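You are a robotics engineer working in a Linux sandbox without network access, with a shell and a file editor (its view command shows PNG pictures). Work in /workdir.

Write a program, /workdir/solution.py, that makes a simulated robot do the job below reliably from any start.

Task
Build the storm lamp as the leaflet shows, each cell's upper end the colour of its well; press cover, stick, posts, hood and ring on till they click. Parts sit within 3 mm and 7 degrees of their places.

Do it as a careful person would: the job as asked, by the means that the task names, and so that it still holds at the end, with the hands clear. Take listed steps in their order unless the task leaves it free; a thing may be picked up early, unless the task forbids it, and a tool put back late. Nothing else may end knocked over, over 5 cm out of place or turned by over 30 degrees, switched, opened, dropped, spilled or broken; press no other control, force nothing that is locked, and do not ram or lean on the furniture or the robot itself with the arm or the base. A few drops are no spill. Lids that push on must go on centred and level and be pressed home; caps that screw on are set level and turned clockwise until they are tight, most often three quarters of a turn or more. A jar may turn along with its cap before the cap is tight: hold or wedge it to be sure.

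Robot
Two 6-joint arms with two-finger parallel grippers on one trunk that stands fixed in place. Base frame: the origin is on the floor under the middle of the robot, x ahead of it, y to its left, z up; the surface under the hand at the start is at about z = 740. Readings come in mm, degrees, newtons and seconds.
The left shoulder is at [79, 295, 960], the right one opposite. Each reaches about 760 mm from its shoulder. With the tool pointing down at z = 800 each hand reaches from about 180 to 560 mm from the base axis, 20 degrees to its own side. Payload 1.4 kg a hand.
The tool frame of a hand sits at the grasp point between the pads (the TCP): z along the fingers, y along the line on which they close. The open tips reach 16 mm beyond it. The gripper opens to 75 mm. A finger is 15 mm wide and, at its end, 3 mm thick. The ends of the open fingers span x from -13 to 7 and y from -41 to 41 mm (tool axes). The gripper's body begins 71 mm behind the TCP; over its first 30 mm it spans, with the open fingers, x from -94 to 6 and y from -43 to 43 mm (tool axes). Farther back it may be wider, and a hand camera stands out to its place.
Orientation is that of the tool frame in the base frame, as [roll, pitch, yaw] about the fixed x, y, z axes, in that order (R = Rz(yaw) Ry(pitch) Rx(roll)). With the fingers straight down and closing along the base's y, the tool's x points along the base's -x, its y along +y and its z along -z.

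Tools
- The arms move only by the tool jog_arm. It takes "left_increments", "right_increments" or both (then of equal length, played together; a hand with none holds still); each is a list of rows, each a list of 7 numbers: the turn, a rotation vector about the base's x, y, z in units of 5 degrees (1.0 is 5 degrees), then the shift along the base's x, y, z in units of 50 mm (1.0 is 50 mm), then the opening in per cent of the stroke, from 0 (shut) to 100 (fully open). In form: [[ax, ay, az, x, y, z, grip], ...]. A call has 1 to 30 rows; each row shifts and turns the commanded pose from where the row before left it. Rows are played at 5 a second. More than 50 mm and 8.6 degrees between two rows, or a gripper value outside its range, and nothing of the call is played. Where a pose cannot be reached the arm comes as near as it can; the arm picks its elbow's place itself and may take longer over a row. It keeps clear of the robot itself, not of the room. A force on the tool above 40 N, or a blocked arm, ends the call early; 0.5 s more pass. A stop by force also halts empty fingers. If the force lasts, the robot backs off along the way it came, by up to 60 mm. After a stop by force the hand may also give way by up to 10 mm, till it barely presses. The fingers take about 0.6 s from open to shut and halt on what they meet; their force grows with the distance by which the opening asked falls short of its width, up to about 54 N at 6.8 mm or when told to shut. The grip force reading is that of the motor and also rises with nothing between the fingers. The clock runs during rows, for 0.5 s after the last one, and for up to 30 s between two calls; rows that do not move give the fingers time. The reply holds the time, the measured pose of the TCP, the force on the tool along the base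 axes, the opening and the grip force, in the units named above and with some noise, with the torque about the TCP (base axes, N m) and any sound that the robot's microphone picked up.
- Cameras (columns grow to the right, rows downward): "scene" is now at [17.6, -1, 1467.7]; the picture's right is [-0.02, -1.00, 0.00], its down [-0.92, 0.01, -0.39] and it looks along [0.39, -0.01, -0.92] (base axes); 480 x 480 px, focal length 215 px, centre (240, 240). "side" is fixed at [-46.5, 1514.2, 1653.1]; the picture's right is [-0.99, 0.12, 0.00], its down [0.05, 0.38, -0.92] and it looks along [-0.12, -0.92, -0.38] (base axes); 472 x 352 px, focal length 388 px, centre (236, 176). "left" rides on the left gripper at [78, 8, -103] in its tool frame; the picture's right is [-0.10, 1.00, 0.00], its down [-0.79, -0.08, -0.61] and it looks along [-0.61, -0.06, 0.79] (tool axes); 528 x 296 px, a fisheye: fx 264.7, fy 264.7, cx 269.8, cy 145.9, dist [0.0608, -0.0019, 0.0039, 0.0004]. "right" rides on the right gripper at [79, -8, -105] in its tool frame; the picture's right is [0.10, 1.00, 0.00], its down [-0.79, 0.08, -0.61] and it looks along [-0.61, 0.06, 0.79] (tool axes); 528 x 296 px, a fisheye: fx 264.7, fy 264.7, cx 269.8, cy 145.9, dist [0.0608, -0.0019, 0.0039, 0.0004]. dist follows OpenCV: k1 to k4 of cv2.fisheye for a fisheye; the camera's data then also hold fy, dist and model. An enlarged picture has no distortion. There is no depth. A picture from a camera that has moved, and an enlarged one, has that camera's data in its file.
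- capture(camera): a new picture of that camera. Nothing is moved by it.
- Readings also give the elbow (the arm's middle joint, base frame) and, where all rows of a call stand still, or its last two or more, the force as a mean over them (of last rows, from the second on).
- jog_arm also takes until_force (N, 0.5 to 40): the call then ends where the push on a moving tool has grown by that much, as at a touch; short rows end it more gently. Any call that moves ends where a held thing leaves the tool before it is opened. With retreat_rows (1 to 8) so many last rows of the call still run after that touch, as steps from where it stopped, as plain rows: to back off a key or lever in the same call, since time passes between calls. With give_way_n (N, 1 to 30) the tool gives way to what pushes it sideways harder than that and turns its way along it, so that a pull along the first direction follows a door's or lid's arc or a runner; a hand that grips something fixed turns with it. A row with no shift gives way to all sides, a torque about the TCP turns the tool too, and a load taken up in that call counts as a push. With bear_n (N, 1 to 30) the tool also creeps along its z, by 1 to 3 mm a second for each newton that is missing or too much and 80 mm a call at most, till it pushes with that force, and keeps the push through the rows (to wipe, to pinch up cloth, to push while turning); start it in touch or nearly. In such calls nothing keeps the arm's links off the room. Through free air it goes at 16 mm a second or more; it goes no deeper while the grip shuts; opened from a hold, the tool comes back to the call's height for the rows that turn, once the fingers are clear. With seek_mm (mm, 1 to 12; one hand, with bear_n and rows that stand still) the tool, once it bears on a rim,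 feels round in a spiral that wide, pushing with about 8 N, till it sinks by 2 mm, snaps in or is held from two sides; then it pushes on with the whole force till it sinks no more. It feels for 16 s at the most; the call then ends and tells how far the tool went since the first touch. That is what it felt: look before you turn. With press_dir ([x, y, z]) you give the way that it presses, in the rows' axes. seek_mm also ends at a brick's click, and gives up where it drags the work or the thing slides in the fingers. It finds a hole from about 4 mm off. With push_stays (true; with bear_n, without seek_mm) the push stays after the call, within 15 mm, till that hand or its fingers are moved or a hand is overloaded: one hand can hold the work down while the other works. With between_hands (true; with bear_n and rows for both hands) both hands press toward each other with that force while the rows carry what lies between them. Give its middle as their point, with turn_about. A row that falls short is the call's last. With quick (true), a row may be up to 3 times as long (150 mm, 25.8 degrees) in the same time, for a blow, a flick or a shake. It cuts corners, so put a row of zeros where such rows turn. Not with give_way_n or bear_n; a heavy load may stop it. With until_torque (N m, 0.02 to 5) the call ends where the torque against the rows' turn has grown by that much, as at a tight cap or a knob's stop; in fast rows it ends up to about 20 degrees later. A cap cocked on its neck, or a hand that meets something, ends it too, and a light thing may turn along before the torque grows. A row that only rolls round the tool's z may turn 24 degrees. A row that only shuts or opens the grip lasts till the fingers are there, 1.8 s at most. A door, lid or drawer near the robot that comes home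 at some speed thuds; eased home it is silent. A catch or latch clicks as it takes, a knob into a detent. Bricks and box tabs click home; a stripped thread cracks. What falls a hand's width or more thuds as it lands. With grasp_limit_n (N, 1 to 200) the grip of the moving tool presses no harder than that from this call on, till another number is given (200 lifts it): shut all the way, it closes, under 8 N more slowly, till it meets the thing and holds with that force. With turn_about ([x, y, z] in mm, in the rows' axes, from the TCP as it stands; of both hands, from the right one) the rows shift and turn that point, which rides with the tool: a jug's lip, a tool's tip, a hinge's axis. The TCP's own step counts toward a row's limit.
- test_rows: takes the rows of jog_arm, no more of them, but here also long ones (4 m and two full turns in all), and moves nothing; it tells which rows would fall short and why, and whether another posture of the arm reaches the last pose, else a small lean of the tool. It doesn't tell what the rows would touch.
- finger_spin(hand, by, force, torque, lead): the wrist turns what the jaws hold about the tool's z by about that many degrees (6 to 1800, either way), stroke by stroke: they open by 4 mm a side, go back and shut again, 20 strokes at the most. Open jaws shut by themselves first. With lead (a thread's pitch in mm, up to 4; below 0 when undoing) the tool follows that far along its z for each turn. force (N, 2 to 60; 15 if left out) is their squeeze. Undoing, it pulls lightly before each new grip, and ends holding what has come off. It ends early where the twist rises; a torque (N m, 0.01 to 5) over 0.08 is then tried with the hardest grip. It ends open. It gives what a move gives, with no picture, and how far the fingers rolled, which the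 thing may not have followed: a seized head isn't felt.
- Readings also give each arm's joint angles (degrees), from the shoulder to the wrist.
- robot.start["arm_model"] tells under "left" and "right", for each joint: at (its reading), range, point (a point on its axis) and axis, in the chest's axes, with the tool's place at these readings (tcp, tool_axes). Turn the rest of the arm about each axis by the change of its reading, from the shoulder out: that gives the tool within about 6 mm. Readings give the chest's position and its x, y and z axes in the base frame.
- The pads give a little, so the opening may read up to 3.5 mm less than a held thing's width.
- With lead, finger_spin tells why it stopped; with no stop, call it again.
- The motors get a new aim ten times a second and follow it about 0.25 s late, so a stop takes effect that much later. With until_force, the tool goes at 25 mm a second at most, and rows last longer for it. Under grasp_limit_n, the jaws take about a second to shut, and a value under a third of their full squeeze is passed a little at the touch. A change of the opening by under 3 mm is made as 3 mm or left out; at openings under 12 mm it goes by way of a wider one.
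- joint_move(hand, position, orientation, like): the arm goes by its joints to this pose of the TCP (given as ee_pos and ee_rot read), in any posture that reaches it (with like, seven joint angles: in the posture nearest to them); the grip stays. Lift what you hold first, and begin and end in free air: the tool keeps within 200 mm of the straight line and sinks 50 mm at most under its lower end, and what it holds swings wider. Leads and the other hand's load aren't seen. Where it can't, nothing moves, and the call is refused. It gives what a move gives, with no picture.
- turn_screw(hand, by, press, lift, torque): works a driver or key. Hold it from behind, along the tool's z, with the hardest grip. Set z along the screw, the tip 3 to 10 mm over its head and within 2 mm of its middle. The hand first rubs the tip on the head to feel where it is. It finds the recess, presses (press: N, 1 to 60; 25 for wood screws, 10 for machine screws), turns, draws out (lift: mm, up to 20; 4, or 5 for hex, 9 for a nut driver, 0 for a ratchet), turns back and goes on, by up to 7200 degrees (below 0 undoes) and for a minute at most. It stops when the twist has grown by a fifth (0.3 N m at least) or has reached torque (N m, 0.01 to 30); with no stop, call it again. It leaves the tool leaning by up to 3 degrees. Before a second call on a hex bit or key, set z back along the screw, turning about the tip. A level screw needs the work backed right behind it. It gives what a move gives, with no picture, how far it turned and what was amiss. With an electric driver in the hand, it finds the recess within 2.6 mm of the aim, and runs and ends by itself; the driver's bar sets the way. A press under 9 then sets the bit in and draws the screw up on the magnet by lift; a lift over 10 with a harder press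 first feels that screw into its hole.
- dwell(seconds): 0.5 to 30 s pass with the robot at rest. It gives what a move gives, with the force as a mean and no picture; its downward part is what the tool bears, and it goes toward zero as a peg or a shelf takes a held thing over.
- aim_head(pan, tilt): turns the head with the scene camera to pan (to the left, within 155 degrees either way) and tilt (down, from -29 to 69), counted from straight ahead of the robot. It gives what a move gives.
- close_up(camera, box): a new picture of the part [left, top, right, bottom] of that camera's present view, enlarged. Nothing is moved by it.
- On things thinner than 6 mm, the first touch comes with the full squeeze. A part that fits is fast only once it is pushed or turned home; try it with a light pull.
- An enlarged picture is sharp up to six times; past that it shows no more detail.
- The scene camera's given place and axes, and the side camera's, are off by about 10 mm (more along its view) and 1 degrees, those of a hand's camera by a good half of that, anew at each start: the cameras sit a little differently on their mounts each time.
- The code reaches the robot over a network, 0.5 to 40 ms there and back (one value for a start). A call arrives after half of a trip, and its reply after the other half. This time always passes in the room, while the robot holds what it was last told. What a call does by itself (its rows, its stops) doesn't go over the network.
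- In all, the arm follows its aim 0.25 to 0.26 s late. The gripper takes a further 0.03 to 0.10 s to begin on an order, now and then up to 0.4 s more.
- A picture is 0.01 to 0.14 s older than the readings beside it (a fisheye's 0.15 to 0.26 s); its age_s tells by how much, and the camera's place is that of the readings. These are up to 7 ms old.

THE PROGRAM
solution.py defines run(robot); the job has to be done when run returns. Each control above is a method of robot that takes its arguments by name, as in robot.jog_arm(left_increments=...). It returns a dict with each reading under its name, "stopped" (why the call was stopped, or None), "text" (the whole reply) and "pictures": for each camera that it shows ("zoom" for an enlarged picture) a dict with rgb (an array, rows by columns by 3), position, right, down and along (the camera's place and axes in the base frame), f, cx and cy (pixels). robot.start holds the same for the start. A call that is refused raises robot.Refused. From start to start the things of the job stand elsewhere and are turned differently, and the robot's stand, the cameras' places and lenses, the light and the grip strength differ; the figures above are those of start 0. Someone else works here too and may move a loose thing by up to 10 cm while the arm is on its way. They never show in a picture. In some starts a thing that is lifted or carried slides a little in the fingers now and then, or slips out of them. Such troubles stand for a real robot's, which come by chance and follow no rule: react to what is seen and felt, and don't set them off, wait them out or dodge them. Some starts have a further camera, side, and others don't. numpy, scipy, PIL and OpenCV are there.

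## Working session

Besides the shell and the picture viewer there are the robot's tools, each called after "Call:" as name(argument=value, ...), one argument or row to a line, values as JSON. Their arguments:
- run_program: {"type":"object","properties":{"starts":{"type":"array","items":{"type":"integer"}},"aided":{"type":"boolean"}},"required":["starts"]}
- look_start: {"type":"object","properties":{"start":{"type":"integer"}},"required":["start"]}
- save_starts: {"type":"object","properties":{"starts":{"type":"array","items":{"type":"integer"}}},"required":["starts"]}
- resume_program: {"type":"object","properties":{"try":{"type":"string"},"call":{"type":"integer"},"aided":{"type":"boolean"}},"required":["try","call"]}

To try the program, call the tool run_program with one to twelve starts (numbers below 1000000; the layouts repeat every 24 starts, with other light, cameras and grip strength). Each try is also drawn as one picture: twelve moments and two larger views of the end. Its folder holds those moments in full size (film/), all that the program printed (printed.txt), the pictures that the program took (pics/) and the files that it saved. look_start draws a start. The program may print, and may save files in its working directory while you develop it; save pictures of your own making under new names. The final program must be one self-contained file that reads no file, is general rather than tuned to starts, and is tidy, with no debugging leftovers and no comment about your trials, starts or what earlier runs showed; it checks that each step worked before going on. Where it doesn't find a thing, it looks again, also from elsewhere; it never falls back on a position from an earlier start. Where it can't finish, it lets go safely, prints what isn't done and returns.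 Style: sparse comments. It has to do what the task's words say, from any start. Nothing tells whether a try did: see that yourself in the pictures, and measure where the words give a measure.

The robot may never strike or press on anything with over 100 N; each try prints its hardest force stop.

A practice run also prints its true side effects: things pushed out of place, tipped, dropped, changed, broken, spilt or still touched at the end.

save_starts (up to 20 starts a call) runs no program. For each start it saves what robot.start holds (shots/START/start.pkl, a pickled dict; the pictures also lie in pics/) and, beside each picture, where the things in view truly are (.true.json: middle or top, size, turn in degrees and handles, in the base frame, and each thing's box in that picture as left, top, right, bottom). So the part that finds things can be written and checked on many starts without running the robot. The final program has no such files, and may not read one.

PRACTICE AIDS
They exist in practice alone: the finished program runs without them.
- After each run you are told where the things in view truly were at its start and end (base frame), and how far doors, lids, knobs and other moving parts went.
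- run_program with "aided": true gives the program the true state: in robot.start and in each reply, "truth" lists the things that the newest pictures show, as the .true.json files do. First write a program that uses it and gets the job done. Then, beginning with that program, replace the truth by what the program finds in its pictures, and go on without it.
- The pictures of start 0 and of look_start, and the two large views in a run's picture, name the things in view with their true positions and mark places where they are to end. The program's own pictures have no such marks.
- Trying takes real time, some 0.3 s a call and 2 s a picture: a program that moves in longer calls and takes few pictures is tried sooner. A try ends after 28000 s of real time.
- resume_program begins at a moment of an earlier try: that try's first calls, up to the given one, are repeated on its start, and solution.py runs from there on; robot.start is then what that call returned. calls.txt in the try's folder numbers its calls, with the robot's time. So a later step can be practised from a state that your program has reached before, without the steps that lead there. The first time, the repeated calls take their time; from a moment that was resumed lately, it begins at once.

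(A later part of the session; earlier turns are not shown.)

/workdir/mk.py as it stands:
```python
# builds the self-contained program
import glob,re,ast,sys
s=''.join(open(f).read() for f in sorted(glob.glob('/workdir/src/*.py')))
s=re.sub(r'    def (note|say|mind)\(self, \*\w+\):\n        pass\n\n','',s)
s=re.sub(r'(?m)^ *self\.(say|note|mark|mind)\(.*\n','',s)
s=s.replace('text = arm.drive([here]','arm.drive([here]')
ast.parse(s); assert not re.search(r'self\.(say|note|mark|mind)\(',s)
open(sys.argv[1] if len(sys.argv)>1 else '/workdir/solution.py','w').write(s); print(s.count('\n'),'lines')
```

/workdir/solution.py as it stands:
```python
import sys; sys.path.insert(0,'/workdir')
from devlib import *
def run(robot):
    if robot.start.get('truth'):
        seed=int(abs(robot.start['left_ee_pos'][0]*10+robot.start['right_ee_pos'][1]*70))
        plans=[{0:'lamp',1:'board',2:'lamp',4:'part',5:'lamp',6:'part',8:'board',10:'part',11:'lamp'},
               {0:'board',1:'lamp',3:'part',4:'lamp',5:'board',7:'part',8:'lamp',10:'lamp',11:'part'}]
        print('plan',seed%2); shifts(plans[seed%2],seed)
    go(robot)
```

```bash
cd /workdir && cat src/j_job.py
```

```text
# ---------------------------------------------------------------- handling

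PAD = np.array([0.5, 0, 10])
TIPS = np.array([[7, 0, TIP], [-4.7, 0, TIP]])
LEANS = (10, 0, 20, -10, 30, -20, 40, -30, 50)
YAWS = np.arange(0, 360, 15)
GAP, SIDE_GAP = 22, 14


def lifted(T, height):
    return at(z=height) @ T


def top_of(kind):
    return max(piece[-1] for piece in BULK[kind])


def grasp(kind, yaw, lean):
    """The tool's pose in the frame of a part that it holds."""
    R = hand_axes(yaw, lean)
    return pose(R, (GRIPS[kind][1] + ((PAD - TIPS) @ R[2]).max()) * UP - R @ PAD)


def grasps(kind, yaws=YAWS):
    """Ways to hold an upright part, in groups: how unusual the lean is, and the poses."""
    if kind == "ring":
        return [(((lean - 8) / 20) ** 2 + (tilt / 20) ** 2,
                 [lifted(pose(turn([0, tilt, 0])), HOOP) @ lifted(grasp(kind, yaw, lean), -HOOP) for yaw in (90, 270)])
                for lean in LEANS for tilt in (0, -15, 15, -30, 30)]
    return [(((lean - 8) / 20) ** 2, [grasp(kind, yaw, lean) for yaw in yaws]) for lean in LEANS]


def side_grasps(kind, T):
    """Ways to take a part that lies at T, best by its lower half: how unusual each is, and the pose."""
    (_, height, width, along), middle = SIDES[kind], SHAPES[kind].middle[2]
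    floor, heading = apply(T, middle * UP)[2] - height, np.degrees(np.arctan2(T[1, 2], T[0, 2]))
    places = [(0, along, 0, width)] + [(8, z, 0, width) for z in (middle, 2 * middle - 12, 14) if kind != "ring"]
    places += [(8, middle, 90, 2 * middle)] * (kind in CELLS)
    for (odd, along, across, width), yaw, lean, roll in itertools.product(places, (0, 180), LEANS, (0, -8, 8, -16, 16, -24, 24)):
        corners = np.vstack([TIPS + [0, s * (width / 2 + SIDE_GAP / 2 + 3), 0] for s in (-1, 1)])
        R = turn([0, 0, heading + across]) @ turn([roll, 0, 0]) @ hand_axes(yaw, lean)
        tool = pose(R, apply(T, along * UP) - R @ (PAD - 4 * UP))
        lift = max(0, floor + 1.5 - apply(tool, corners)[:, 2].min())
        short = max(0, lift / -R[2, 2] - 4)
        if short < 2.6 and not (across and roll):
            odd += 4 * (kind == "ring" and yaw == 0)
            yield odd + ((lean - 8) / 25) ** 2 + (roll / 12) ** 2 + short ** 2, inv(T) @ tool @ at(z=lift / R[2, 2])


def endwise(G):
    return abs(G[2, 1]) > 0.8


def span_of(kind, T, G):
    return top_of(kind) if endwise(G) else SIDES[kind][2] if lies(kind, T) else GRIPS[kind][0]


def rise_of(kind, T):
    """How far over its grasp the open hand is clear of a part."""
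    return SIDES[kind][2] / 2 + 32 if lies(kind, T) else top_of(kind) - GRIPS[kind][1] + 25


def way_to(kind, T):
    """From where a hand comes to a part."""
    return UP if lies(kind, T) else T[:3, 2]


def opening_for(kind, T, G):
    return min(STROKE, span_of(kind, T, G) + (SIDE_GAP if lies(kind, T) else GAP))


def hand_at(G, opening):
    balls = hand_balls(opening)
    return apply(G, balls[:, :3]), balls[:, 3]


def in_fingers(part):
    return inv(part.T) @ pose(p=PAD)


class Hands(Finder):
    """Taking loose parts and setting them down."""

    def costs(self, arm, poses, way, opening, obstacles, pressed=False):
        """How awkward each pose is, with the straight way out from it; infinite where it cannot be had."""
        poses = np.array(poses)
        line = np.stack([poses] * 3, 1)
        line[..., :3, 3] += np.linspace(0, 1, 3)[:, None] * way[..., None, :]
        q = arm.posture(line)
        slack = arm.chain.slack(q).min(1)
        cost, ok = np.full(len(poses), np.inf), slack > 4
        if ok.any():
            q, poses = q[ok], poses[ok]
            room = self.clearance(arm, q, obstacles, hand_balls(opening)).min(1)
            cost[ok] = (np.maximum(0, 16 - slack[ok]) / 6) ** 2 + (np.maximum(0, 7 - room) / 3) ** 2 + (q[:, 0, 5] / 80) ** 2
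            cost[ok] += np.where(room < min(-0.5, 2 - self.attempt), np.inf, 0)
            cost[ok] += 8 * hidden_by_robot((poses @ arm.mount)[:, :3, 3], poses[:, :3, 3] - 20 * UP)
            if pressed:
                cost[ok] += [min(6, (norm(np.degrees(arm.chain.rates(one[0])[2, 3:])) / 50) ** 2) for one in q]
        return cost + self.random.exponential(0.01 + 0.7 * self.attempt, len(cost))

    def takes(self, part, T):
        """The ways to take a part that rests at T, best first: cost, arm, grasp."""
        kind, lying, ways = part.kind, lies(part.kind, T), []
        options = side_grasps(kind, T) if lying else [(unusual, G) for unusual, group in grasps(kind) for G in group]
        way = rise_of(kind, T) * way_to(kind, T)
        for opening, group in itertools.groupby(options, lambda option: opening_for(kind, T, option[1])):
            unusual, group = zip(*group)
            for arm in self.arms:
                costs = unusual + self.costs(arm, lifted(T, 5 * lying) @ np.array(group), way, opening, self.obstacles(part))
                ways += [(cost, arm, G) for cost, G in zip(costs, group) if cost < np.inf]
        return sorted(ways, key=lambda way: way[0])

    def plan(self, part, T, targets, high, pressed):
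        """The best way to take a part from T towards one of the targets: cost, arm, grasp, which target."""
        kind, best, takes = part.kind, (np.inf, None, None, None), self.takes(part, T)
        if lies(kind, T):
            passed = {arm: self.deliveries(self.other(arm), part, targets, high, pressed) for arm in self.arms}
        obstacles, tried = self.obstacles(part), set()
        for first, arm, G in takes:
            if first > best[0]:
                break
            if lies(kind, T):
                second, _, which = self.beside(kind, G, passed[arm], 1)[0]
            elif kind in KEYED or (arm, round(G[2, 2], 3), round(G[2, 0], 3)) not in tried:
                tried.add((arm, round(G[2, 2], 3), round(G[2, 0], 3)))
                costs = self.costs(arm, np.array(targets) @ G, high * UP, GRIPS[kind][0] + 6, obstacles, pressed)
                second, which = costs.min(), costs.argmin()
            else:
                continue
            best = min(best, (first + second, arm, G, which), key=lambda way: way[0])
        return best

    def deliveries(self, arm, part, targets, high, pressed):
        """The grasps in which an arm can bring a part that it is handed to a target: cost, grasp, which target."""
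        ways = []
        for unusual, group in grasps(part.kind, (90, 270)):
            for G in group:
                cost = self.costs(arm, np.array(targets) @ G, high * UP, GRIPS[part.kind][0] + 6, self.obstacles(part), pressed)
                ways.append((unusual + cost.min(), G, cost.argmin()))
        return sorted([way for way in ways if way[0] < np.inf], key=lambda way: way[0])

    def beside(self, kind, held, deliveries, count):
        """The best few of the deliveries that leave room for a hand that holds the part from the side."""
        giver, width, best = hand_at(held, span_of(kind, LYING[kind], held) + 8), GRIPS[kind][0], [(np.inf, None, None)] * count
        for cost, G, which in deliveries:
            if cost < best[-1][0]:
                room = min(apart(hand_at(G, opening), giver, 0) for opening in (width, width + GAP))
                cost += (max(0, 12 - room) / 3) ** 2 if room > 3 else np.inf
                best = sorted(best + [(cost, G, which)], key=lambda way: way[0])[:count]
        return best

    def meetings(self, giver, G):
        """Poses of a held part at which the other hand can take it in the grasp G, best first: cost, pose."""
        part, taker, side = giver.load, self.other(giver), np.sign(giver.parent.T[1, 3])
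        q = self.random.uniform([-80, -50, -30, -115, -60, -100], [10, 40, 55, -20, 60, 100], (40000, 6)) * [side, 1, 1, 1, 1, 1]
        T = giver.parent.T @ giver.chain.pose(q) @ part.T
        T = T[((T[:, :3, 3] > [230, -150, 850]) & (T[:, :3, 3] < [480, 150, 1100])).all(1)]
        T = T[taker.chain.slack(taker.posture(T @ G)) > 15][:400]
        tools, obstacles = (T @ inv(part.T), T @ G), self.obstacles()
        cost = (self.costs(giver, tools[0], -60 * tools[0][:, :3, 2], giver.span + 10, obstacles)
                + self.costs(taker, tools[1], 70 * T[:, :3, 2], STROKE, obstacles))
        q = giver.posture(tools[0]), taker.posture(tools[1])
        for arm, postures in zip((giver, taker), q):
            cost += (np.maximum(0, 35 - self.clearance(arm, postures, obstacles)) / 10) ** 2
            cost += ((postures[:, 3:5] - [-60, 0]) ** 2).sum(1) / 3000 + (T[:, 2, 3] - TABLE) / 250
        return [(cost[i], T[i]) for i in np.argsort(cost)[:40] if cost[i] < np.inf
                and apart(arm_balls(giver, q[0][i]), arm_balls(taker, q[1][i]), 30) > 0]

    def sites(self, arm, part, T, G):
        """Free places for a part, upright unless it lies at T, easiest first in the grasp G: cost, pose."""
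        radius, rest, obstacles = part.shape.radius, at(z=TABLE), self.obstacles(part)[1:]
        if lies(part.kind, T):
            radius, rest = part.shape.size, rest @ LYING[part.kind] @ at(yaw=np.degrees(np.arctan2(T[2, 0], T[2, 1])))
        points = self.random.uniform(self.area.min(0), self.area.max(0), (8000, 2))
        sides = ConvexHull(self.area).equations
        room = distances(np.c_[points, np.full(len(points), TABLE + 15)], obstacles)
        room = np.minimum(room, 30 - (points @ sides[:, :2].T + sides[:, 2]).max(1)) - radius
        points, tight = points[room > 0], (np.maximum(0, 30 - room[room > 0]) / 7) ** 2
        poses = np.array([at(*point, 0, self.random.uniform(0, 360)) @ rest for point in points]).reshape(-1, 4, 4)
        tight[arm.chain.slack(arm.posture(poses @ G)) < 8] = np.inf
        easy = np.argsort(tight)[:200]
        costs = tight[easy] + self.costs(arm, poses[easy] @ G, 40 * UP, opening_for(part.kind, T, G), obstacles)
        return [(costs[i], poses[easy[i]]) for i in np.argsort(costs)[:15] if costs[i] < np.inf]

    def pick(self, arm, part, G):
        kind, T = part.kind, part.place()
        part.sideways, rise, way = lies(kind, T), rise_of(kind, T), way_to(kind, T)
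        width, arm.opening = span_of(kind, T, G), opening_for(kind, T, G)

        def aim(height):
            return pose(p=height * way) @ part.place() @ G

        self.travel(arm, arm.posture(aim(rise)), arm.posture(aim(0)))
        self.check_neighbours(arm, part)
        for height in (rise, rise - 20, 0):
            if height < rise:
                arm.move(aim(height), learn=height > 0)
            part.loosen([1, 1, 0, 0, 0, 1], part.level())
            if not self.sees(arm, part, 18):
                raise Astray(part)
            arm.trim(aim(height), PAD, [1.5, 1.5, 4 if height else 1.2, 1.5, 1.5, 3], 3)
        part.origin = part.place()
        if not self.close_on(arm, part, width):
            raise Astray(part)
        arm.move(lifted(arm.place(), 36), 4)
        self.check_hold(arm)

    def close_on(self, arm, part, width):
        """Shut the fingers; where they hold the part, it has been drawn to their middle."""
        arm.grip(0, GRIPS[part.kind][2])
        self.say("width", arm.width)
        if not width - 5 < arm.width < width + 3:
            return False
        T = part.place(arm)
        pad = part.shape.middle if endwise(inv(T)) else apply(inv(T), PAD)[2] * UP
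        R = T[:3, :3] if endwise(inv(T)) or width == GRIPS["ring"][0] else swing(T[:3, 2], T[:3, 2] * [1, 0, 1]) @ T[:3, :3]
        T = pose(R, apply(T, pad) * [1, 0, 1] - R @ pad)
        part.put(arm, T, [1, 0.5, 1, 1, 2, 2], inv(T) @ pose(p=PAD))
        arm.load, arm.span = part, width
        return True

    def hand_over(self, giver, *job):
        """Pass a part that is held from the side to the other hand, which takes it by its top; which target that suits."""
        part, taker, width = giver.load, self.other(giver), GRIPS[giver.load.kind][0]
        rise, deliveries = rise_of(part.kind, at()), self.deliveries(taker, part, *job)
        ways = [(first + second, T, G, which) for first, G, which in self.beside(part.kind, inv(part.T), deliveries, 10)
                if G is not None for second, T in self.meetings(giver, G)[:2]]
        for cost, T, G, which in sorted(ways, key=lambda way: way[0])[:5]:
            self.say("plan", "pass", cost, taker.side, np.degrees(np.arccos(-G[2, 2])), T[:3, 3])
            self.travel(giver, giver.posture(T @ inv(part.T)))
            self.check_hold(giver)
            taker.opening = opening_for(part.kind, at(), G)
            path = self.plan_travel(taker, taker.posture(part.place() @ lifted(G, rise)))
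            if path is not None:
                break
        else:
            raise Trouble("the hands cannot meet")
        taker.drive(path)
        try:
            for height in (rise, rise - 25, 0):
                if height < rise:
                    taker.move(part.place() @ lifted(G, height), 4)
                for eye in (giver, taker):
                    self.look(eye, part.middle(), part.shape.size + 25, part, self.other(eye), least=0.2)
                taker.trim(part.place() @ lifted(G, height), PAD, [1.5, 1.5, 1.5, 2, 2, 2], 3)
            if not self.close_on(taker, part, width):
                raise Trouble("the %s was not handed over" % part.kind)
        except Trouble:
            taker.grip(width + GAP)
            taker.move(part.place() @ lifted(G, rise), 4)
            raise
        giver.load, part.sideways = None, False
        giver.grip(giver.span + 8)
        giver.move(giver.place() @ at(z=-55), 4)
        return which

    def sees(self, arm, part, margin):
        score, = self.look(arm, part.middle(), part.shape.size + margin, part)
        return score is not None and score > 0.15

    def check_neighbours(self, arm, part):
        """Someone may have moved a thing into the hand's way."""
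        pic = self.picture(arm)
        for one in self.parts:
            if one is not part and one.parent is None and one.kind not in ("board", "post", "stick"):
                edges = Edges(pic, one.shape, one.place(arm.camera), self.scenery(arm.camera, one))
                if norm(one.T[:3, 3] - part.place()[:3, 3]) < 230 and edges.share > 0.6:
                    if (self.sense(pic, one, 0.3) or 0) < 0.18 and not self.sees(arm, one, 30):
                        raise Astray(one)

    def check_hold(self, arm, helpers=()):
        """See how the part sits in the fingers, where it may have slid."""
        part = arm.load
        for spread in (1, 4):
            part.loosen(spread * np.array([1, 0.2, 1.5, 0.5, 3, 2]), in_fingers(part))
            for eye in (arm, *helpers):
                score, = self.look(eye, part.middle(), part.shape.size + 10 * spread, part, least=0.22)
                if score is not None and score > 0.22:
                    return
        raise Trouble("the %s sits badly in the fingers" % part.kind)

    def release(self, arm, parent):
        part, arm.load = arm.load, None
        part.attach(parent)
        part.loosen([0.7, 0.7, 1, 1, 1, 1])
        arm.grip(arm.span + 10)
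        self.back_off(arm, rise_of(part.kind, part.place()) - 5)

    def back_off(self, arm, height):
        for share in (1, 0.6, 0.3):
            try:
                return arm.move(lifted(arm.place(), share * height), 4)
            except Astray:
                raise
            except Trouble:
                continue

    def set_down(self, arm, T):
        part = arm.load

        def aim(height):
            return lifted(T, height) @ inv(part.T)

        self.travel(arm, arm.posture(aim(36)), arm.posture(aim(0)))
        self.check_hold(arm)
        arm.move(aim(18), 4)
        arm.trim(aim(18), part.T[:3, 3], [0.8, 0.8, 3, 1, 1, 3], 3)
        arm.move(aim(-2), 3, learn=False)
        self.release(arm, None)
        self.stand(part, T, 3)
        if not self.sees(arm, part, 25):
            raise Astray(part)

    def relay(self, part, judge):
        """Set a part down elsewhere if it is much easier to go on from there."""
        direct, takes = judge(part.place()), self.takes(part, part.place())
        if not takes or direct < takes[0][0] + 9:
            return
        take, arm, G = takes[0]
        ways = [(first / 2 + judge(T), T) for first, T in self.sites(arm, part, part.place(), G)]
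        cost, T = min(ways, key=lambda way: way[0], default=(np.inf, None))
        self.say("relay", part.kind, direct, cost, T is not None and T[:3, 3])
        if take + cost < direct - 5:
            part.seat = None
            self.pick(arm, part, G)
            self.set_down(arm, T)

    def put_back(self, arm):
        """Set the held part down on a free place, or into its socket if it would topple."""
        part = arm.load
        self.park(self.other(arm))
        places = [T for _, T in self.sites(arm, part, part.origin if part.sideways else at(), inv(part.T))[:4]]
        for T in [part.origin] * (part.kind in TOPPLES and not lies(part.kind, part.origin)) + places:
            if self.plan_travel(arm, arm.posture(lifted(T, 36) @ inv(part.T))) is not None:
                return self.set_down(arm, T)
        raise Trouble("no place for the %s" % part.kind)
```

```bash
cd /workdir && cat src/k_lamp.py; cat devlib.py
```

```text
# ---------------------------------------------------------------- the lamp

class Builder(Hands):
    """Putting the parts in and pressing them home."""

    def __init__(self, robot):
        super().__init__(robot)
        self.todo, self.astray, self.helpers = [], [], []

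    def host(self, part):
        return self.get(SEATS[part.kind][0])[0]

    def lamp(self):
        """The lamp's root, then what is built onto it and is not shut in."""
        built = [self.root]
        for part in built:
            built += [one for one in self.parts if one.parent is part and one.kind != "base"]
        return built

    def seat(self, part):
        return self.host(part).place() @ part.seat

    def off(self, part):
        return gap(self.seat(part), part.place())

    def watch(self, arm, part):
        """See the lamp and a part together, from the working hand and from the other one; whether each shows."""
        host, hosts, others, own = self.host(part), [], [0], [0]
        self.root.loosen([0.3, 0.3, 0.05, 0.05, 0.05, 0.3])
        if part is arm.load:
            part.loosen([0.3, 0.15, 0.3, 0.2, 0.5, 0.3], in_fingers(part))
        for eye in [arm] + self.helpers:
            ends = np.array([part.middle(), apply(host.place(), top_of(host.kind) * 0.7 * UP)])
            pic = self.picture(eye, ends.mean(0), 55 + norm(ends[0] - ends[1]) / 2)
            score = self.sense(pic, host)
            hosts += [score] * (score is not None)
            if score is None or score > 0.15:
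                others += [self.sense(pic, one) or 0 for one in self.lamp() if one not in (host, part)]
            own.append(self.sense(pic, part) or 0)
        self.say("  off", self.off(part), arm.force)
        return max(hosts or others) > 0.2, max(own) > 0.18

    def aim(self, arm, height, x=0, y=0):
        """The tool's pose that holds its part this high over the seat."""
        return self.seat(arm.load) @ at(x, y, height) @ inv(arm.load.T)

    def line_up(self, arm, height, rough=1, aside=(0, 0)):
        part = arm.load
        slack = rough * np.array([0.6, 0.6, 1.6, 0.9, 0.9, 0.8 if part.kind in ("cover", "hood") else 2])
        for _ in range(4):
            lamp_seen, part_seen = self.watch(arm, part)
            if not lamp_seen:
                raise Astray(self.root)
            if not part_seen:
                self.check_hold(arm, self.helpers)
            if arm.trim(self.aim(arm, height, *aside), part.T[:3, 3], slack) == 0 or rough > 1:
                break

    def touched(self, arm, part):
        """Look again after a contact that may have shifted the lamp or the part; its height over the seat."""
        self.root.loosen([0.7, 0.7, 0, 0, 0, 0.7])
        part.loosen([0.5, 0.1, 1, 0.3, 1, 0.3], in_fingers(part) if part is arm.load else at())
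        self.watch(arm, part)
        return self.off(part)[2]

    def sink(self, arm, height, slack, aside=(0, 0)):
        """Lower the part to a height, and work it to and fro where it sticks."""
        part = arm.load
        arm.move(self.aim(arm, height - 1, *aside), 2, learn=False)
        if self.touched(arm, part) < height + slack:
            return True
        self.say("stuck at", height)
        turns = np.radians(np.arange(0, 721, 60))
        path = [self.aim(arm, height - 1, r * np.cos(a), r * np.sin(a)) for a, r in zip(turns, 1.5 * np.sin(turns / 4))]
        arm.drive(arm.posture(np.array(path)), push=(-3 * UP, part.T[:3, 3]))
        arm.relax()
        return self.touched(arm, part) < height + slack

    def press(self, arm, part, G, point, most):
        """Press down, harder and harder, till it snaps or the tool at G on the part has sunk past the seat."""
        snaps = arm.snaps
        for force in range(6, most + 1, 6):
            height = gap(self.seat(part), arm.place() @ inv(G))[2]
            if arm.snaps > snaps or height < -5:
                break
            here = arm.posture(self.seat(part) @ at(z=height - 1) @ G)
            text = arm.drive([here] * 3, push=(-force * UP, point))
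            self.say("press", force, gap(self.seat(part), arm.place() @ inv(G)), arm.force, text)
        arm.relax()

    def call_helper(self, arm, part, later):
        """Have the other hand's camera look at the seat from the side."""
        host, mouth = self.host(part), SEATS[part.kind][2]
        marks = [apply(self.seat(part), [0, 0, mouth + z]) for z in (0, 20, 40)]
        marks += [apply(host.place(), [x, y, top_of(host.kind) * 0.7]) for x, y in WELLS * np.array(1.7)]
        if part.kind == "hood":
            marks += [apply(self.seat(part), [x, 0, -10]) for x in (-POST_X, POST_X)]
        across = self.seat(part)[:3, 3] - arm.camera.place()[:3, 3]
        self.helpers = [self.other(arm)] * self.view(self.other(arm), marks, 200, across, [arm.posture(later)])

    def put_in(self, arm):
        part, kind = arm.load, arm.load.kind
        mouth, rest, high = SEATS[kind][2:]
        self.travel(arm, arm.posture(self.aim(arm, high)), arm.posture(self.aim(arm, 0)))
        self.call_helper(arm, part, self.aim(arm, 0))
        self.check_hold(arm, self.helpers)
        self.root.loosen([1, 1, 0, 0, 0, 1])
        self.line_up(arm, high, 2)
        if high - mouth > 60:
            arm.move(self.aim(arm, mouth + 32), 4)
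            self.line_up(arm, mouth + 32, 1.5)
        snaps, aside = arm.snaps, np.zeros(2)
        for attempt in range(6):
            arm.move(self.aim(arm, mouth + 4, *aside), 4)
            self.line_up(arm, mouth + 4, aside=aside)
            if self.sink(arm, max(rest, mouth - 7), 1.8, aside) and (mouth - 7 < rest or self.sink(arm, rest, 6)):
                break
            aside = np.clip(0.7 * (aside - self.off(part)[:2]), -3, 3) + self.random.normal(0, 0.2 * attempt, 2)
        else:
            raise Trouble("the %s does not go in" % kind)
        if kind in CLICKS and (arm.snaps == snaps or self.off(part)[2] > 1.5):
            self.press(arm, part, inv(part.T), part.T[:3, 3], 36)
            self.touched(arm, part)
        part.clicked = arm.snaps > snaps
        self.release(arm, self.host(part))

    def push_home(self, part):
        """Press on the top of a part with the fingertips."""
        kind, options = part.kind, []
        opening = 15 if kind in ("cover", "hood") else 3
        for arm, lean in itertools.product(self.arms, LEANS):
            axes = [hand_axes(yaw, lean) for yaw in ((0, 180) if kind == "ring" else YAWS)]
            tip = TIPS.mean(0) + [np.clip(lean / 2, -4, 4), 0, 0]
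            group = [pose(R, (top_of(kind) + 1) * UP - R @ tip) for R in axes]
            cost = self.costs(arm, self.seat(part) @ np.array(group), 35 * UP, opening, self.obstacles(part), True)
            options.append((cost.min() + (lean / 15) ** 2, arm, group[cost.argmin()], tip))
        cost, arm, G, tip = min(options, key=lambda option: option[0])
        if cost == np.inf:
            raise Trouble("the top of the %s is out of reach" % kind)
        arm.opening = opening
        self.travel(arm, arm.posture(lifted(part.place() @ G, 25)), arm.posture(part.place() @ G))
        self.call_helper(arm, part, part.place() @ G)
        for height in (25, 5):
            arm.move(lifted(part.place() @ G, height), 4)
            if not all(self.watch(arm, part)):
                raise Astray(part)
            arm.trim(lifted(part.place() @ G, height), tip, [0.7, 0.7, 2, 2, 2, 3], 3)
        snaps = arm.snaps
        arm.move(lifted(part.place() @ G, -2), 2, learn=False)
        self.press(arm, part, G, tip, 42 if kind in CLICKS else 12)
        part.clicked = arm.snaps > snaps or part.pushed
        part.pushed = True
        self.back_off(arm, 25)
        return arm

    def is_home(self, arm, part):
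        """Whether a part that has been let go sits in its seat; raises where it is not even near."""
        self.root.loosen([1, 1, 0, 0, 0, 1])
        part.loosen([0.3, 0.3, 3, 1, 1, 1])
        if not all(self.watch(arm, part)):
            part.loosen([2, 2, 6, 4, 4, 4])
            points = [apply(self.seat(part), [0, 0, z]) for z in (SEATS[part.kind][2], top_of(part.kind))]
            if not any(min(self.sense(pic, one) or 0 for one in (self.host(part), part)) > 0.18
                       for pic in self.close_looks(points, 60)):
                raise Astray(part)
        middle = pose(p=part.shape.middle)
        off = gap(self.seat(part) @ middle, part.place() @ middle)
        self.say("left at", off, part.clicked)
        if norm(off[:2]) > 2.6 or norm(off[3:5]) > 6 or part.kind in KEYED and abs(off[5]) > 5:
            part.attach(None)
            return False
        return off[2] < 2.2 and (part.clicked or part.kind not in CLICKS)

    def bring(self, part, seats):
        """Take a part up, unless it is in hand, and put it into one of its seats."""
        if part.kind not in KEYED:
            seats = [seat @ at(yaw=yaw) for seat in seats for yaw in YAWS]
        job = [self.host(part).place() @ seat for seat in seats], SEATS[part.kind][4], part.kind in CLICKS
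        part.clicked = part.pushed = False
        if part.parent is None:
            if part.kind not in TOPPLES or lies(part.kind, part.place()):
                self.relay(part, lambda T: self.plan(part, T, *job)[0])
            cost, arm, G, which = self.plan(part, part.place(), *job)
            self.say("plan", part.kind, cost, arm and arm.side, arm and np.degrees(np.arccos(-(part.place() @ G)[2, 2])))
            if arm is None:
                raise Astray(part) if self.attempt % 3 == 1 else Trouble("the %s cannot be brought to its place" % part.kind)
            part.seat = seats[which]
            self.pick(arm, part, G)
        if part.sideways:
            part.seat = seats[self.hand_over(part.parent, *job)]
        arm = part.parent
        self.put_in(arm)
        return arm

    def find_lamp(self):
        """Look for the lamp by its topmost broad part, and move all of it there."""
        top = [part for part in self.lamp() if part.kind in ("base", "cover", "hood")][-1]
        if len(self.lamp()) == 1 and top.kind == "base":
            return self.find(top)
        T, lamp = top.place(), self.lamp() + self.get("base")
        for spot, pic in self.explore([T[:2, 3] + d for d in ((0, 0), (60, 60), (-60, -60), (60, -60), (-60, 60))]):
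            others = self.scenery(pic.arm.camera, *lamp)
            for merit, _, S in self.sightings(pic, spot, top.kind, at(z=T[2, 3] - TABLE), others):
                if merit > 0.24:
                    spin = wrap(yaw_of(S) - yaw_of(T), 90 if top.kind == "base" else 180)
                    self.stand(self.root, at(*S[:2, 3], 0, spin) @ at(*-T[:2, 3]) @ self.root.place(), 6)
                    if (self.sense(pic, top) or 0) > 0.24:
                        return
        raise Trouble("the lamp is lost")

    def find_board(self):
        """Look for the board, and move what stands in it along."""
        board, = self.get("board")
        inside = [(part, part.place(board)) for part in self.parts
                  if part is not board and part.parent is None and self.over_board(part.T[:3, 3])]
        self.find(board)
        for part, T in inside:
            self.stand(part, board.place() @ T, 3)

    def recover(self):
        """Draw the hands back, find what has gone astray, and now and then set a part down to take it anew."""
        for arm in self.arms:
            if arm.load is None and arm.opening == 0:
                arm.grip(arm.width + 20)
            if arm.place()[2, 3] < TABLE + 260:
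                self.back_off(arm, 45)
        while self.astray:
            part = self.astray[0]
            if part is self.root:
                self.find_lamp()
            else:
                if part.place()[2, 3] < TABLE + 18 and self.over_board(part.place()[:3, 3]):
                    self.find_board()
                self.find(part)
            self.astray = [one for one in self.astray if one is not part]
        for arm in self.arms:
            part = arm.load
            if part and (part.seat is None or self.attempt % (4 if part.kind in TOPPLES and not part.sideways else 2) == 0):
                self.put_back(arm)

    def persist(self, work, failure):
        """Try a piece of work until it tells that it is done, setting things right in between."""
        trouble = None
        for self.attempt in range(8):
            try:
                if trouble:
                    self.recover()
                    trouble = None
                if work():
                    return
            except (Trouble, self.robot.Refused, np.linalg.LinAlgError) as new:
                self.say("TROUBLE", str(new))
                trouble = new
                self.astray += [new.part] if isinstance(new, Astray) else []
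        raise Trouble("%s: %s" % (failure, trouble) if trouble else failure)

    def fit(self, part, seats):
        """Bring a part to one of its seats, or press it further, and tell whether it is home."""
        arm = self.push_home(part) if part.parent is self.host(part) else self.bring(part, seats)
        return self.is_home(arm, part)

    def make_way(self, part, height):
        """Move a late part, whose seat is this high over the base, out from behind the lamp that is to be."""
        seats = [self.root.place() @ at(z=height, yaw=yaw) for yaw in (0, 180)]

        def judge(T):
            self.furniture += [prism(self.root.place(), 0, 0, 0, 0, 54, 0, height - 14)]
            cost = self.plan(part, T, seats, SEATS[part.kind][4], True)[0]
            self.furniture.pop()
            return cost

        self.relay(part, judge)
        return True

    def steps(self):
        """The leaflet's order: each part with the seats that it may take."""
        cells = {kind: self.get(kind) for kind in CELLS}
        wells = sorted(zip(WELLS, self.wells), key=lambda well: well[1] == "R")
        steps = [(cells[CELLS[colour == "K"]].pop(), [(x, y, 0)]) for (x, y), colour in wells]
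        steps += [(self.get(kind)[0], [(0, 0, 0)]) for kind in ("cover", "stick", "reflector", "globe")]
        steps += [(post, [(x, 0, 0)]) for post, x in zip(self.get("post"), (POST_X, -POST_X))]
        steps += [(self.get(kind)[0], [(0, 0, 0), (0, 0, 180)]) for kind in ("hood", "ring")]
        return [(part, [at(x, y, SEATS[part.kind][1], yaw) for x, y, yaw in seats]) for part, seats in steps]

    def prepare(self):
        self.persist(self.survey, "the parts are not all found")
        self.chart()
        self.todo, height = self.steps(), SEATS["cover"][1]
        for part in self.get("hood") + self.get("ring"):
            height += SEATS[part.kind][1]
            self.persist(lambda: self.make_way(part, height), "the %s stands in the way" % part.kind)

    def build(self):
        while self.todo:
            part, seats = self.todo[0]
            self.mark("s%d" % (12 - len(self.todo)))
            self.persist(lambda: self.fit(part, seats), "the %s is not home" % part.kind)
            if part.kind == "cover":
                part.attach(None)
                self.root.attach(part)
                self.root = part
            self.todo.pop(0)
        self.mark("s12")

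    def withdraw(self):
        """Set down whatever is held, and take both hands away."""
        for arm in self.arms:
            for _ in range(3):
                with contextlib.suppress(Trouble, self.robot.Refused):
                    if arm.place()[2, 3] < TABLE + 260:
                        self.back_off(arm, 30)
                    if arm.load is not None:
                        self.put_back(arm)
                    self.park(arm)
                    break


def run(robot):
    job = Builder(robot)
    try:
        job.prepare()
        job.build()
        print("The lamp is built.")
    except Trouble as trouble:
        print("Not done: %s. Not fitted: %s." % (trouble, ", ".join(part.kind for part, _ in job.todo) or "all parts"))
    job.withdraw()
# development harness: logging, overlays, truth, checkpoints
from lib import *
class Link:
    def __init__(s,robot,n=0): s.r=robot; s.start=robot.start; s.n=n; s.truth={}; s.Refused=robot.Refused; s.keep(robot.start)
    def keep(s,r):
        if r.get('truth'):
            new=r['truth']['things'] if isinstance(r['truth'],dict) else r['truth']; names={t['name'] for t in new}
            s.things=[t for t in s.__dict__.get('things',[]) if t['name'] not in names]+list(new)
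            for t in (r['truth']['things'] if isinstance(r['truth'],dict) else r['truth']):
                if t['name'] in NAMES and 8<t['tilt'] and t['centre'][2]<800 and not (t['name']=='carrying ring' and t['centre'][2]<750):
                    key=(t['name'],round(t['tilt']/10),round(t['centre'][0]/20),round(t['centre'][1]/20))
                    if key not in s.truth: s.truth[key]=1; print(s.n,'TRUTH',t['name'],t['centre'],t['tilt'],file=LOG)
    def __getattr__(s,k):
        if k.startswith('_') or k in('r','last','things'): raise AttributeError(k)
        def f(**kw):
            s.n+=1; r=getattr(s.r,k)(**kw); s.keep(r)
            if k=='test_rows' and 'every row' not in r['text']: print('   ',s.n,'TEST',r['text'][:600],file=LOG)
            if k=='jog_arm' and fmt(r['text']) not in('','heard: snap') and not (r['stopped'] or 'out of reach' in r['text']): print('   ',s.n,'TEXT',fmt(r['text'])[:300],file=LOG)
            if k=='jog_arm' and (r['stopped'] or 'out of reach' in r['text']): print(s.n,'STOP',fmt(r['text'])[:500],file=LOG)
            return r
        return f
    def __getstate__(s): return {'n':s.n}
LOG=open('log.txt','a',buffering=1)
def fmt(w):
    if isinstance(w,str) and '\n' in w: return ' | '.join(l[:110] for l in w.split('\n') if not l.startswith(('left','right','chest','head','time','stops so')) or 'reach' in l)
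    return '%.2f'%w if isinstance(w,float) else str(np.round(w,1)) if isinstance(w,np.ndarray) else str(w)
KEEP=True; FURNISH=True
class Dev:
    def say(s,*w): print(s.robot.n,*map(fmt,w),file=LOG)
    def mind(s,body,camera,sight,info): sight.surprise=body.surprise(camera,sight.T,info)
    def note(s,pic,body,shape,T,sight):
        print('   ',s.robot.n,pic.arm.side[0],body.kind,'score %.2f n %d sur %.0f'%(sight.score,sight.count,getattr(sight,'surprise',-1)),gap(T,sight.T).round(1),file=LOG)
        os.makedirs('ov',exist_ok=True)
        pic.im=draw(pic,[(shape,sight.T)],1,s.scenery(pic.arm.camera,body),getattr(pic,'im',None),9,(255,0,255) if sight.score>.2 else (0,0,255))
        Image.fromarray(pic.im).save('ov/%04d.jpg'%s.robot.n,quality=88)
        if KEEP:
            os.makedirs('fits',exist_ok=True); c=pic.arm.camera
            pic.fits={**getattr(pic,'fits',{}),(body.kind,body.cols.start):(T,sight.T,sight.score)}
            data=dict(png=cv2.imencode('.png',pic.rgb)[1],f=pic.f,dist=pic.dist,cx=pic.centre[0]+.5,cy=pic.centre[1]+.5,right=pic.read[:3,0],down=pic.read[:3,1],along=pic.read[:3,2],position=pic.read[:3,3])
            pickle.dump(dict(data=data,side=pic.arm.side,fits=pic.fits,parts={(p.kind,p.cols.start):p.place(c) for p in s.parts},hands=[(round(a.width),a.place(c)) for a in s.arms],cam=c.place()),open('fits/%04d.pkl'%s.robot.n,'wb'))
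    def mark(s,name):
        pickle.dump(s,open('ck_%s_%d.pkl'%(name,s.robot.n),'wb')); s.say('=====',name,'t=%.0f'%time.process_time())
    def versus(s,*parts):
        for p in parts:
            c=[T for n,T,_ in getattr(s.robot,'last',[]) if n==p.kind]
            if c:
                T=min(c,key=lambda T:norm(T[:3,3]-p.place()[:3,3])); s.say('TRUE',p.kind,T[:3,3],yaw_of(T),'est-true',p.place()[:3,3]-T[:3,3])
def resume(robot,file):
    J=pickle.load(open('/workdir/runs/'+file,'rb')); J.robot.__init__(robot,J.robot.n)
    if not hasattr(J,'reached'): J.reached=[]; J.leaflet=J.get('board')[0].T[1,3]-155
    for a in J.arms: a.unsure=getattr(a,'unsure',variance([3]*3+[.1]*15))
    for p in J.parts: p.shape=SHAPES[p.kind] if p.kind!='base' else p.shape
    return J

class J(Dev,Builder): pass
def go(robot,ck=None):
    if isinstance(ck,list):
        ck=min(ck,key=lambda c:sum(norm(a.read_pose[:3,3]-robot.start[a.side+'_ee_pos']) for a in pickle.load(open('/workdir/runs/'+c,'rb')).arms)); print(ck)
    j=resume(robot,ck) if ck else J(Link(robot))
    if ck and j.area is not None and FURNISH: j.furnish()
    if ck and not hasattr(j,'astray'): j.astray=[]; j.attempt=0
    try:
        if not ck: j.prepare()
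        j.build(); print('DONE',j.robot.n)
    except Trouble as e: print('FAILED',j.robot.n,e)
    j.withdraw()
    print('troubles:',[l.strip()[:70] for l in open('log.txt') if 'TROUBLE' in l][:6])

def record():
    drive=Arm.drive; F=open('moves.pkl','ab')
    def d(s,path,push=None,learn=True):
        q0,L=s.q.copy(),s.learnt.copy(); c,way=s.commands(path,push); t=drive(s,path,push,learn)
        pickle.dump(dict(n=s.robot.n,side=s.side,q0=q0,path=np.array(path),cmd=c,way=way,q=s.q.copy(),learnt=L,push=push,learn=learn,load=s.load and s.load.kind,force=s.force,command=s.command,read=s.read_pose),F); F.flush()
        return t
    Arm.drive=d
def inject(kinds,seed=0):
    drive=Arm.drive; rng=np.random.default_rng(seed); kinds=list(kinds)
    def d(s,path,push=None,learn=True):
        if s.load is not None and s.load.kind in kinds and not push and len(path)>7 and np.abs(path[-1]-s.q).max()>12:
            kinds.remove(s.load.kind); k=max(2,int(len(path)*rng.uniform(.15,.75))); drive(s,path[:k],None,False)
            print(s.robot.n,'INJECT drop',s.load.kind,s.load.place()[:3,3].round(),file=LOG); s.grip(s.span+12); s.grip(0)
        return drive(s,path,push,learn)
    Arm.drive=d

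def truth_near(j,part):
    name={'red cell':'lamp cell','black cell':'lamp cell'}.get(part.kind) or [k for k,v in NAMES.items() if v==part.kind][0]
    return [(t['centre'],t['tilt']) for t in getattr(j.robot,'things',[]) if t['name']==name]
def stress(robot,kinds,seed):
    j=J(Link(robot)); rng=np.random.default_rng(seed); j.persist(j.survey,'survey'); j.chart(); j.mark('s0'); res=[]
    def take(part):
        part.seat=None; ways=j.takes(part,part.place())
        if not ways: raise Astray(part) if j.attempt%3==1 else Trouble('no grasp')
        _,arm,G=ways[0]; j.say('take',part.kind,ways[0][0],tilt_of(part.place())); j.pick(arm,part,G); return True
    for kind in kinds:
        part=j.get(kind)[rng.integers(len(j.get(kind)))]; j.astray=[]
        try:
            j.persist(lambda:take(part),'first take'); arm=part.parent
            j.park(j.other(arm))
            for _ in range(60):
                G=j.root.place()@at(*rng.normal(0,15,2),{'red cell':51,'black cell':51,'cover':72}.get(kind,100),rng.uniform(0,360))
                goal=arm.posture(G@inv(part.T)) if not part.sideways else arm.posture(at(*(G[:3,3]-part.place()[:3,3]))@arm.place())
                path=j.plan_travel(arm,goal) if j.elbow_room(arm,goal)>5 else None
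                if path is not None: break
            else: path=arm.straight(lifted(arm.place(),20))
            k=int(len(path)*rng.uniform(.1,1)); rows=arm.rows(arm.commands(path)[0][:k+3])[0]; arm.command=arm.rows(arm.commands(path)[0][:k+3])[1]
            rows=[r[:6]+[0 if i<len(rows)-3 else min(100,(arm.span+14)/.75)] for i,r in enumerate(rows)]
            arm.load=None; arm.opening=min(75,arm.span+14); arm.jog(rows,path[:k+3]); arm.relax(); part.attach(None); n0=j.robot.n
            j.say('DROP',kind,part.place()[:3,3]); j.mark('drop'); j.astray=[part]; j.attempt=1
            try: j.recover(); found='found'
            except Trouble as e: found='LOST'
            mid=apply(part.place(),part.shape.middle); tr=min(truth_near(j,part),key=lambda t:norm(mid-t[0]),default=None)
            r='%s %s %d calls est %s tilt %.0f true %s'%(kind,found,j.robot.n-n0,mid.round(),tilt_of(part.place()),tr if found=='found' else truth_near(j,part))
            if found=='found':
                j.astray=[]
                def again():
                    if part.parent is None: take(part)
                    if part.kind in TOPPLES and not part.sideways: part.parent.grip(40); part.parent.load=None; j.parts.remove(part); return True
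                    j.put_back(part.parent); return True
                try: j.persist(again,'again'); r+=' | ok (%d)'%j.attempt
                except Trouble as e: r+=' | '+str(e)
            else: j.parts.remove(part)
        except Trouble as e: r='%s: %s'%(kind,e)
        j.say('RESULT',r); print(r)
        for arm in j.arms:
            if arm.load is not None: arm.grip(60); j.parts.remove(arm.load); arm.load=None

def shifts(plan,seed):
    """falsify the belief: plan = {step: what}, what in 'lamp','board','part'"""
    rng=np.random.default_rng(seed); plan=dict(plan); fit,put_in=J.fit,J.put_in
    def move(j,group,main,spin):
        others=[pc for p in j.parts if p not in group and p.parent not in j.arms and not any(p.parent is g or (p.parent and p.parent.parent is g) for g in group) for pc in bulk(p)]
        sides=ConvexHull(j.area).equations
        for k in range(4000):
            a,r=rng.uniform(0,6.3),rng.uniform(max(12,70-k/40),100); c=main.place()[:3,3]
            M=at(c[0]+r*np.cos(a),c[1]+r*np.sin(a),0,rng.uniform(-spin,spin))@at(-c[0],-c[1])
            B=part_balls(main.kind,M@main.place()) if main.kind!='board' else np.c_[apply(M@main.place(),box(range(-130,131,26),(-70,0,70),(9,))),np.zeros(33)]
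            if (distances(B[:,:3],others)-B[:,3]).min()>4 and (B[:,:2]@sides[:,:2].T+sides[:,2]).max()<15: break
        else: return j.say('INJECT none')
        for p in group:
            if p.parent is None: p.T=M@p.T
        j.say('INJECT shift',main.kind,main.place()[:3,3]-c,yaw_of(M))
    def f(j,part,seats):
        what=plan.get(12-len(j.todo))
        if what=='board':
            del plan[12-len(j.todo)]; move(j,[p for p in j.parts if p.parent is None and j.over_board(p.T[:3,3])],j.get('board')[0],12)
        if what=='part' and not j.over_board(part.place()[:3,3]):
            del plan[12-len(j.todo)]; move(j,[part],part,60)
        return fit(j,part,seats)
    def g(j,arm):
        if plan.get(12-len(j.todo))=='lamp':
            del plan[12-len(j.todo)]; move(j,[j.root],j.root,40)
        return put_in(j,arm)
    J.fit,J.put_in=f,g
```

```bash
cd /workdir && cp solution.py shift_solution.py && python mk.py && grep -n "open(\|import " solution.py
```

```text
2230 lines
1:import contextlib
2:import functools
3:import itertools
5:import cv2
6:import numpy as np
7:from scipy.spatial import ConvexHull
8:from scipy.spatial.transform import Rotation
```

Call:
run_program(
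  starts=[60,61],
)

```text
start 60: the program ran to its end; ended at 1275 s after 811 calls; force stops 0; side effects: none; picture: runs/039_start60/film.png
truly, at the start (base frame, mm): lamp base middle [434.0, -49.0, 757.0], turned -59.0 degrees; lamp cell middle [308.0, 239.0, 765.0], turned 48.0 degrees; lamp cell middle [336.0, 20.0, 765.0], turned 133.0 degrees; lamp cell middle [277.0, 87.0, 770.0], turned 92.0 degrees; lamp cell middle [342.0, 90.0, 770.0], turned 92.0 degrees; reflector middle [248.0, -323.0, 753.0], turned 168.0 degrees; clear globe middle [478.0, -296.0, 784.0], turned -88.0 degrees; cell cover middle [352.0, -429.0, 770.0], turned 172.0 degrees; light stick middle [474.0, 174.0, 781.0], turned -88.0 degrees; guard post middle [409.0, 172.0, 798.0], turned -88.0 degrees; guard post middle [412.0, 92.0, 798.0], turned -88.0 degrees; lamp hood middle [364.0, -199.0, 756.0], turned -74.0 degrees; carrying ring middle [263.0, -57.0, 748.0], turned 129.0 degrees; lamp parts board middle [375.0, 131.0, 749.0], turned -88.0 degrees; storm lamp leaflet middle [624.0, -48.0, 873.0], turned -90.0 degrees; cross divider middle [312.0, 435.0, 782.0], turned -90.0 degrees
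truly, at the end (base frame, mm): lamp base middle [432.0, -51.0, 757.0], turned -58.0 degrees; lamp cell middle [459.0, -56.0, 771.0], turned -11.0 degrees; lamp cell middle [408.0, -45.0, 771.0], turned 147.0 degrees; lamp cell middle [427.0, -76.0, 771.0], turned 63.0 degrees; lamp cell middle [439.0, -25.0, 771.0], turned 79.0 degrees; reflector middle [433.0, -51.0, 819.0], turned -102.0 degrees; clear globe middle [433.0, -51.0, 851.0], turned -57.0 degrees; cell cover middle [433.0, -51.0, 796.0], turned -58.0 degrees; light stick middle [433.0, -51.0, 850.0], turned -73.0 degrees; guard post middle [412.0, -17.0, 856.0], turned -133.0 degrees; guard post middle [454.0, -84.0, 856.0], turned 166.0 degrees; lamp hood middle [433.0, -51.0, 912.0], turned -58.0 degrees; carrying ring middle [433.0, -51.0, 949.0], turned -58.0 degrees; cross divider middle [364.0, 435.0, 782.0], turned -90.0 degrees; short mould wall middle [420.0, 435.0, 771.0], turned -90.0 degrees; cross divider middle [312.0, 435.0, 782.0], turned -90.0 degrees
The lamp is built.

start 61: the program ran to its end; ended at 1285 s after 774 calls; force stops 0; side effects: none; picture: runs/039_start61/film.png
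truly, at the start (base frame, mm): lamp base middle [402.0, -92.0, 757.0], turned -70.0 degrees; lamp cell middle [523.0, 184.0, 765.0], turned -13.0 degrees; lamp cell middle [391.0, 203.0, 765.0], turned 43.0 degrees; lamp cell middle [315.0, 20.0, 770.0], turned 90.0 degrees; lamp cell middle [380.0, 20.0, 770.0], turned 90.0 degrees; reflector middle [451.0, -365.0, 753.0], turned 131.0 degrees; clear globe middle [470.0, -464.0, 784.0], turned 63.0 degrees; cell cover middle [343.0, -234.0, 770.0], turned -135.0 degrees; light stick middle [515.0, 100.0, 781.0], turned -90.0 degrees; guard post middle [450.0, 100.0, 798.0], turned -90.0 degrees; guard post middle [450.0, 20.0, 798.0], turned -90.0 degrees; lamp hood middle [474.0, -218.0, 756.0], turned -4.0 degrees; carrying ring middle [527.0, -107.0, 748.0], turned 27.0 degrees; cross divider middle [310.0, 385.0, 782.0], turned -90.0 degrees; cross divider middle [362.0, 385.0, 782.0], turned -90.0 degrees; cross divider middle [414.0, 385.0, 782.0], turned -90.0 degrees
truly, at the end (base frame, mm): lamp base middle [401.0, -92.0, 757.0], turned -70.0 degrees; lamp cell middle [425.0, -103.0, 771.0], turned -22.0 degrees; lamp cell middle [377.0, -81.0, 771.0], turned 48.0 degrees; lamp cell middle [413.0, -68.0, 771.0], turned 51.0 degrees; lamp cell middle [390.0, -116.0, 771.0], turned 67.0 degrees; reflector middle [402.0, -92.0, 819.0], turned -178.0 degrees; clear globe middle [402.0, -91.0, 851.0], turned 114.0 degrees; cell cover middle [401.0, -92.0, 796.0], turned -69.0 degrees; light stick middle [401.0, -92.0, 850.0], turned -114.0 degrees; guard post middle [387.0, -55.0, 856.0], turned -130.0 degrees; guard post middle [415.0, -129.0, 856.0], turned -10.0 degrees; lamp hood middle [401.0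, -92.0, 912.0], turned -70.0 degrees; carrying ring middle [401.0, -92.0, 949.0], turned 110.0 degrees; cross divider middle [362.0, 385.0, 782.0], turned -90.0 degrees; cross divider middle [414.0, 385.0, 782.0], turned -90.0 degrees; cross divider middle [310.0, 385.0, 782.0], turned -90.0 degrees
The lamp is built.
```

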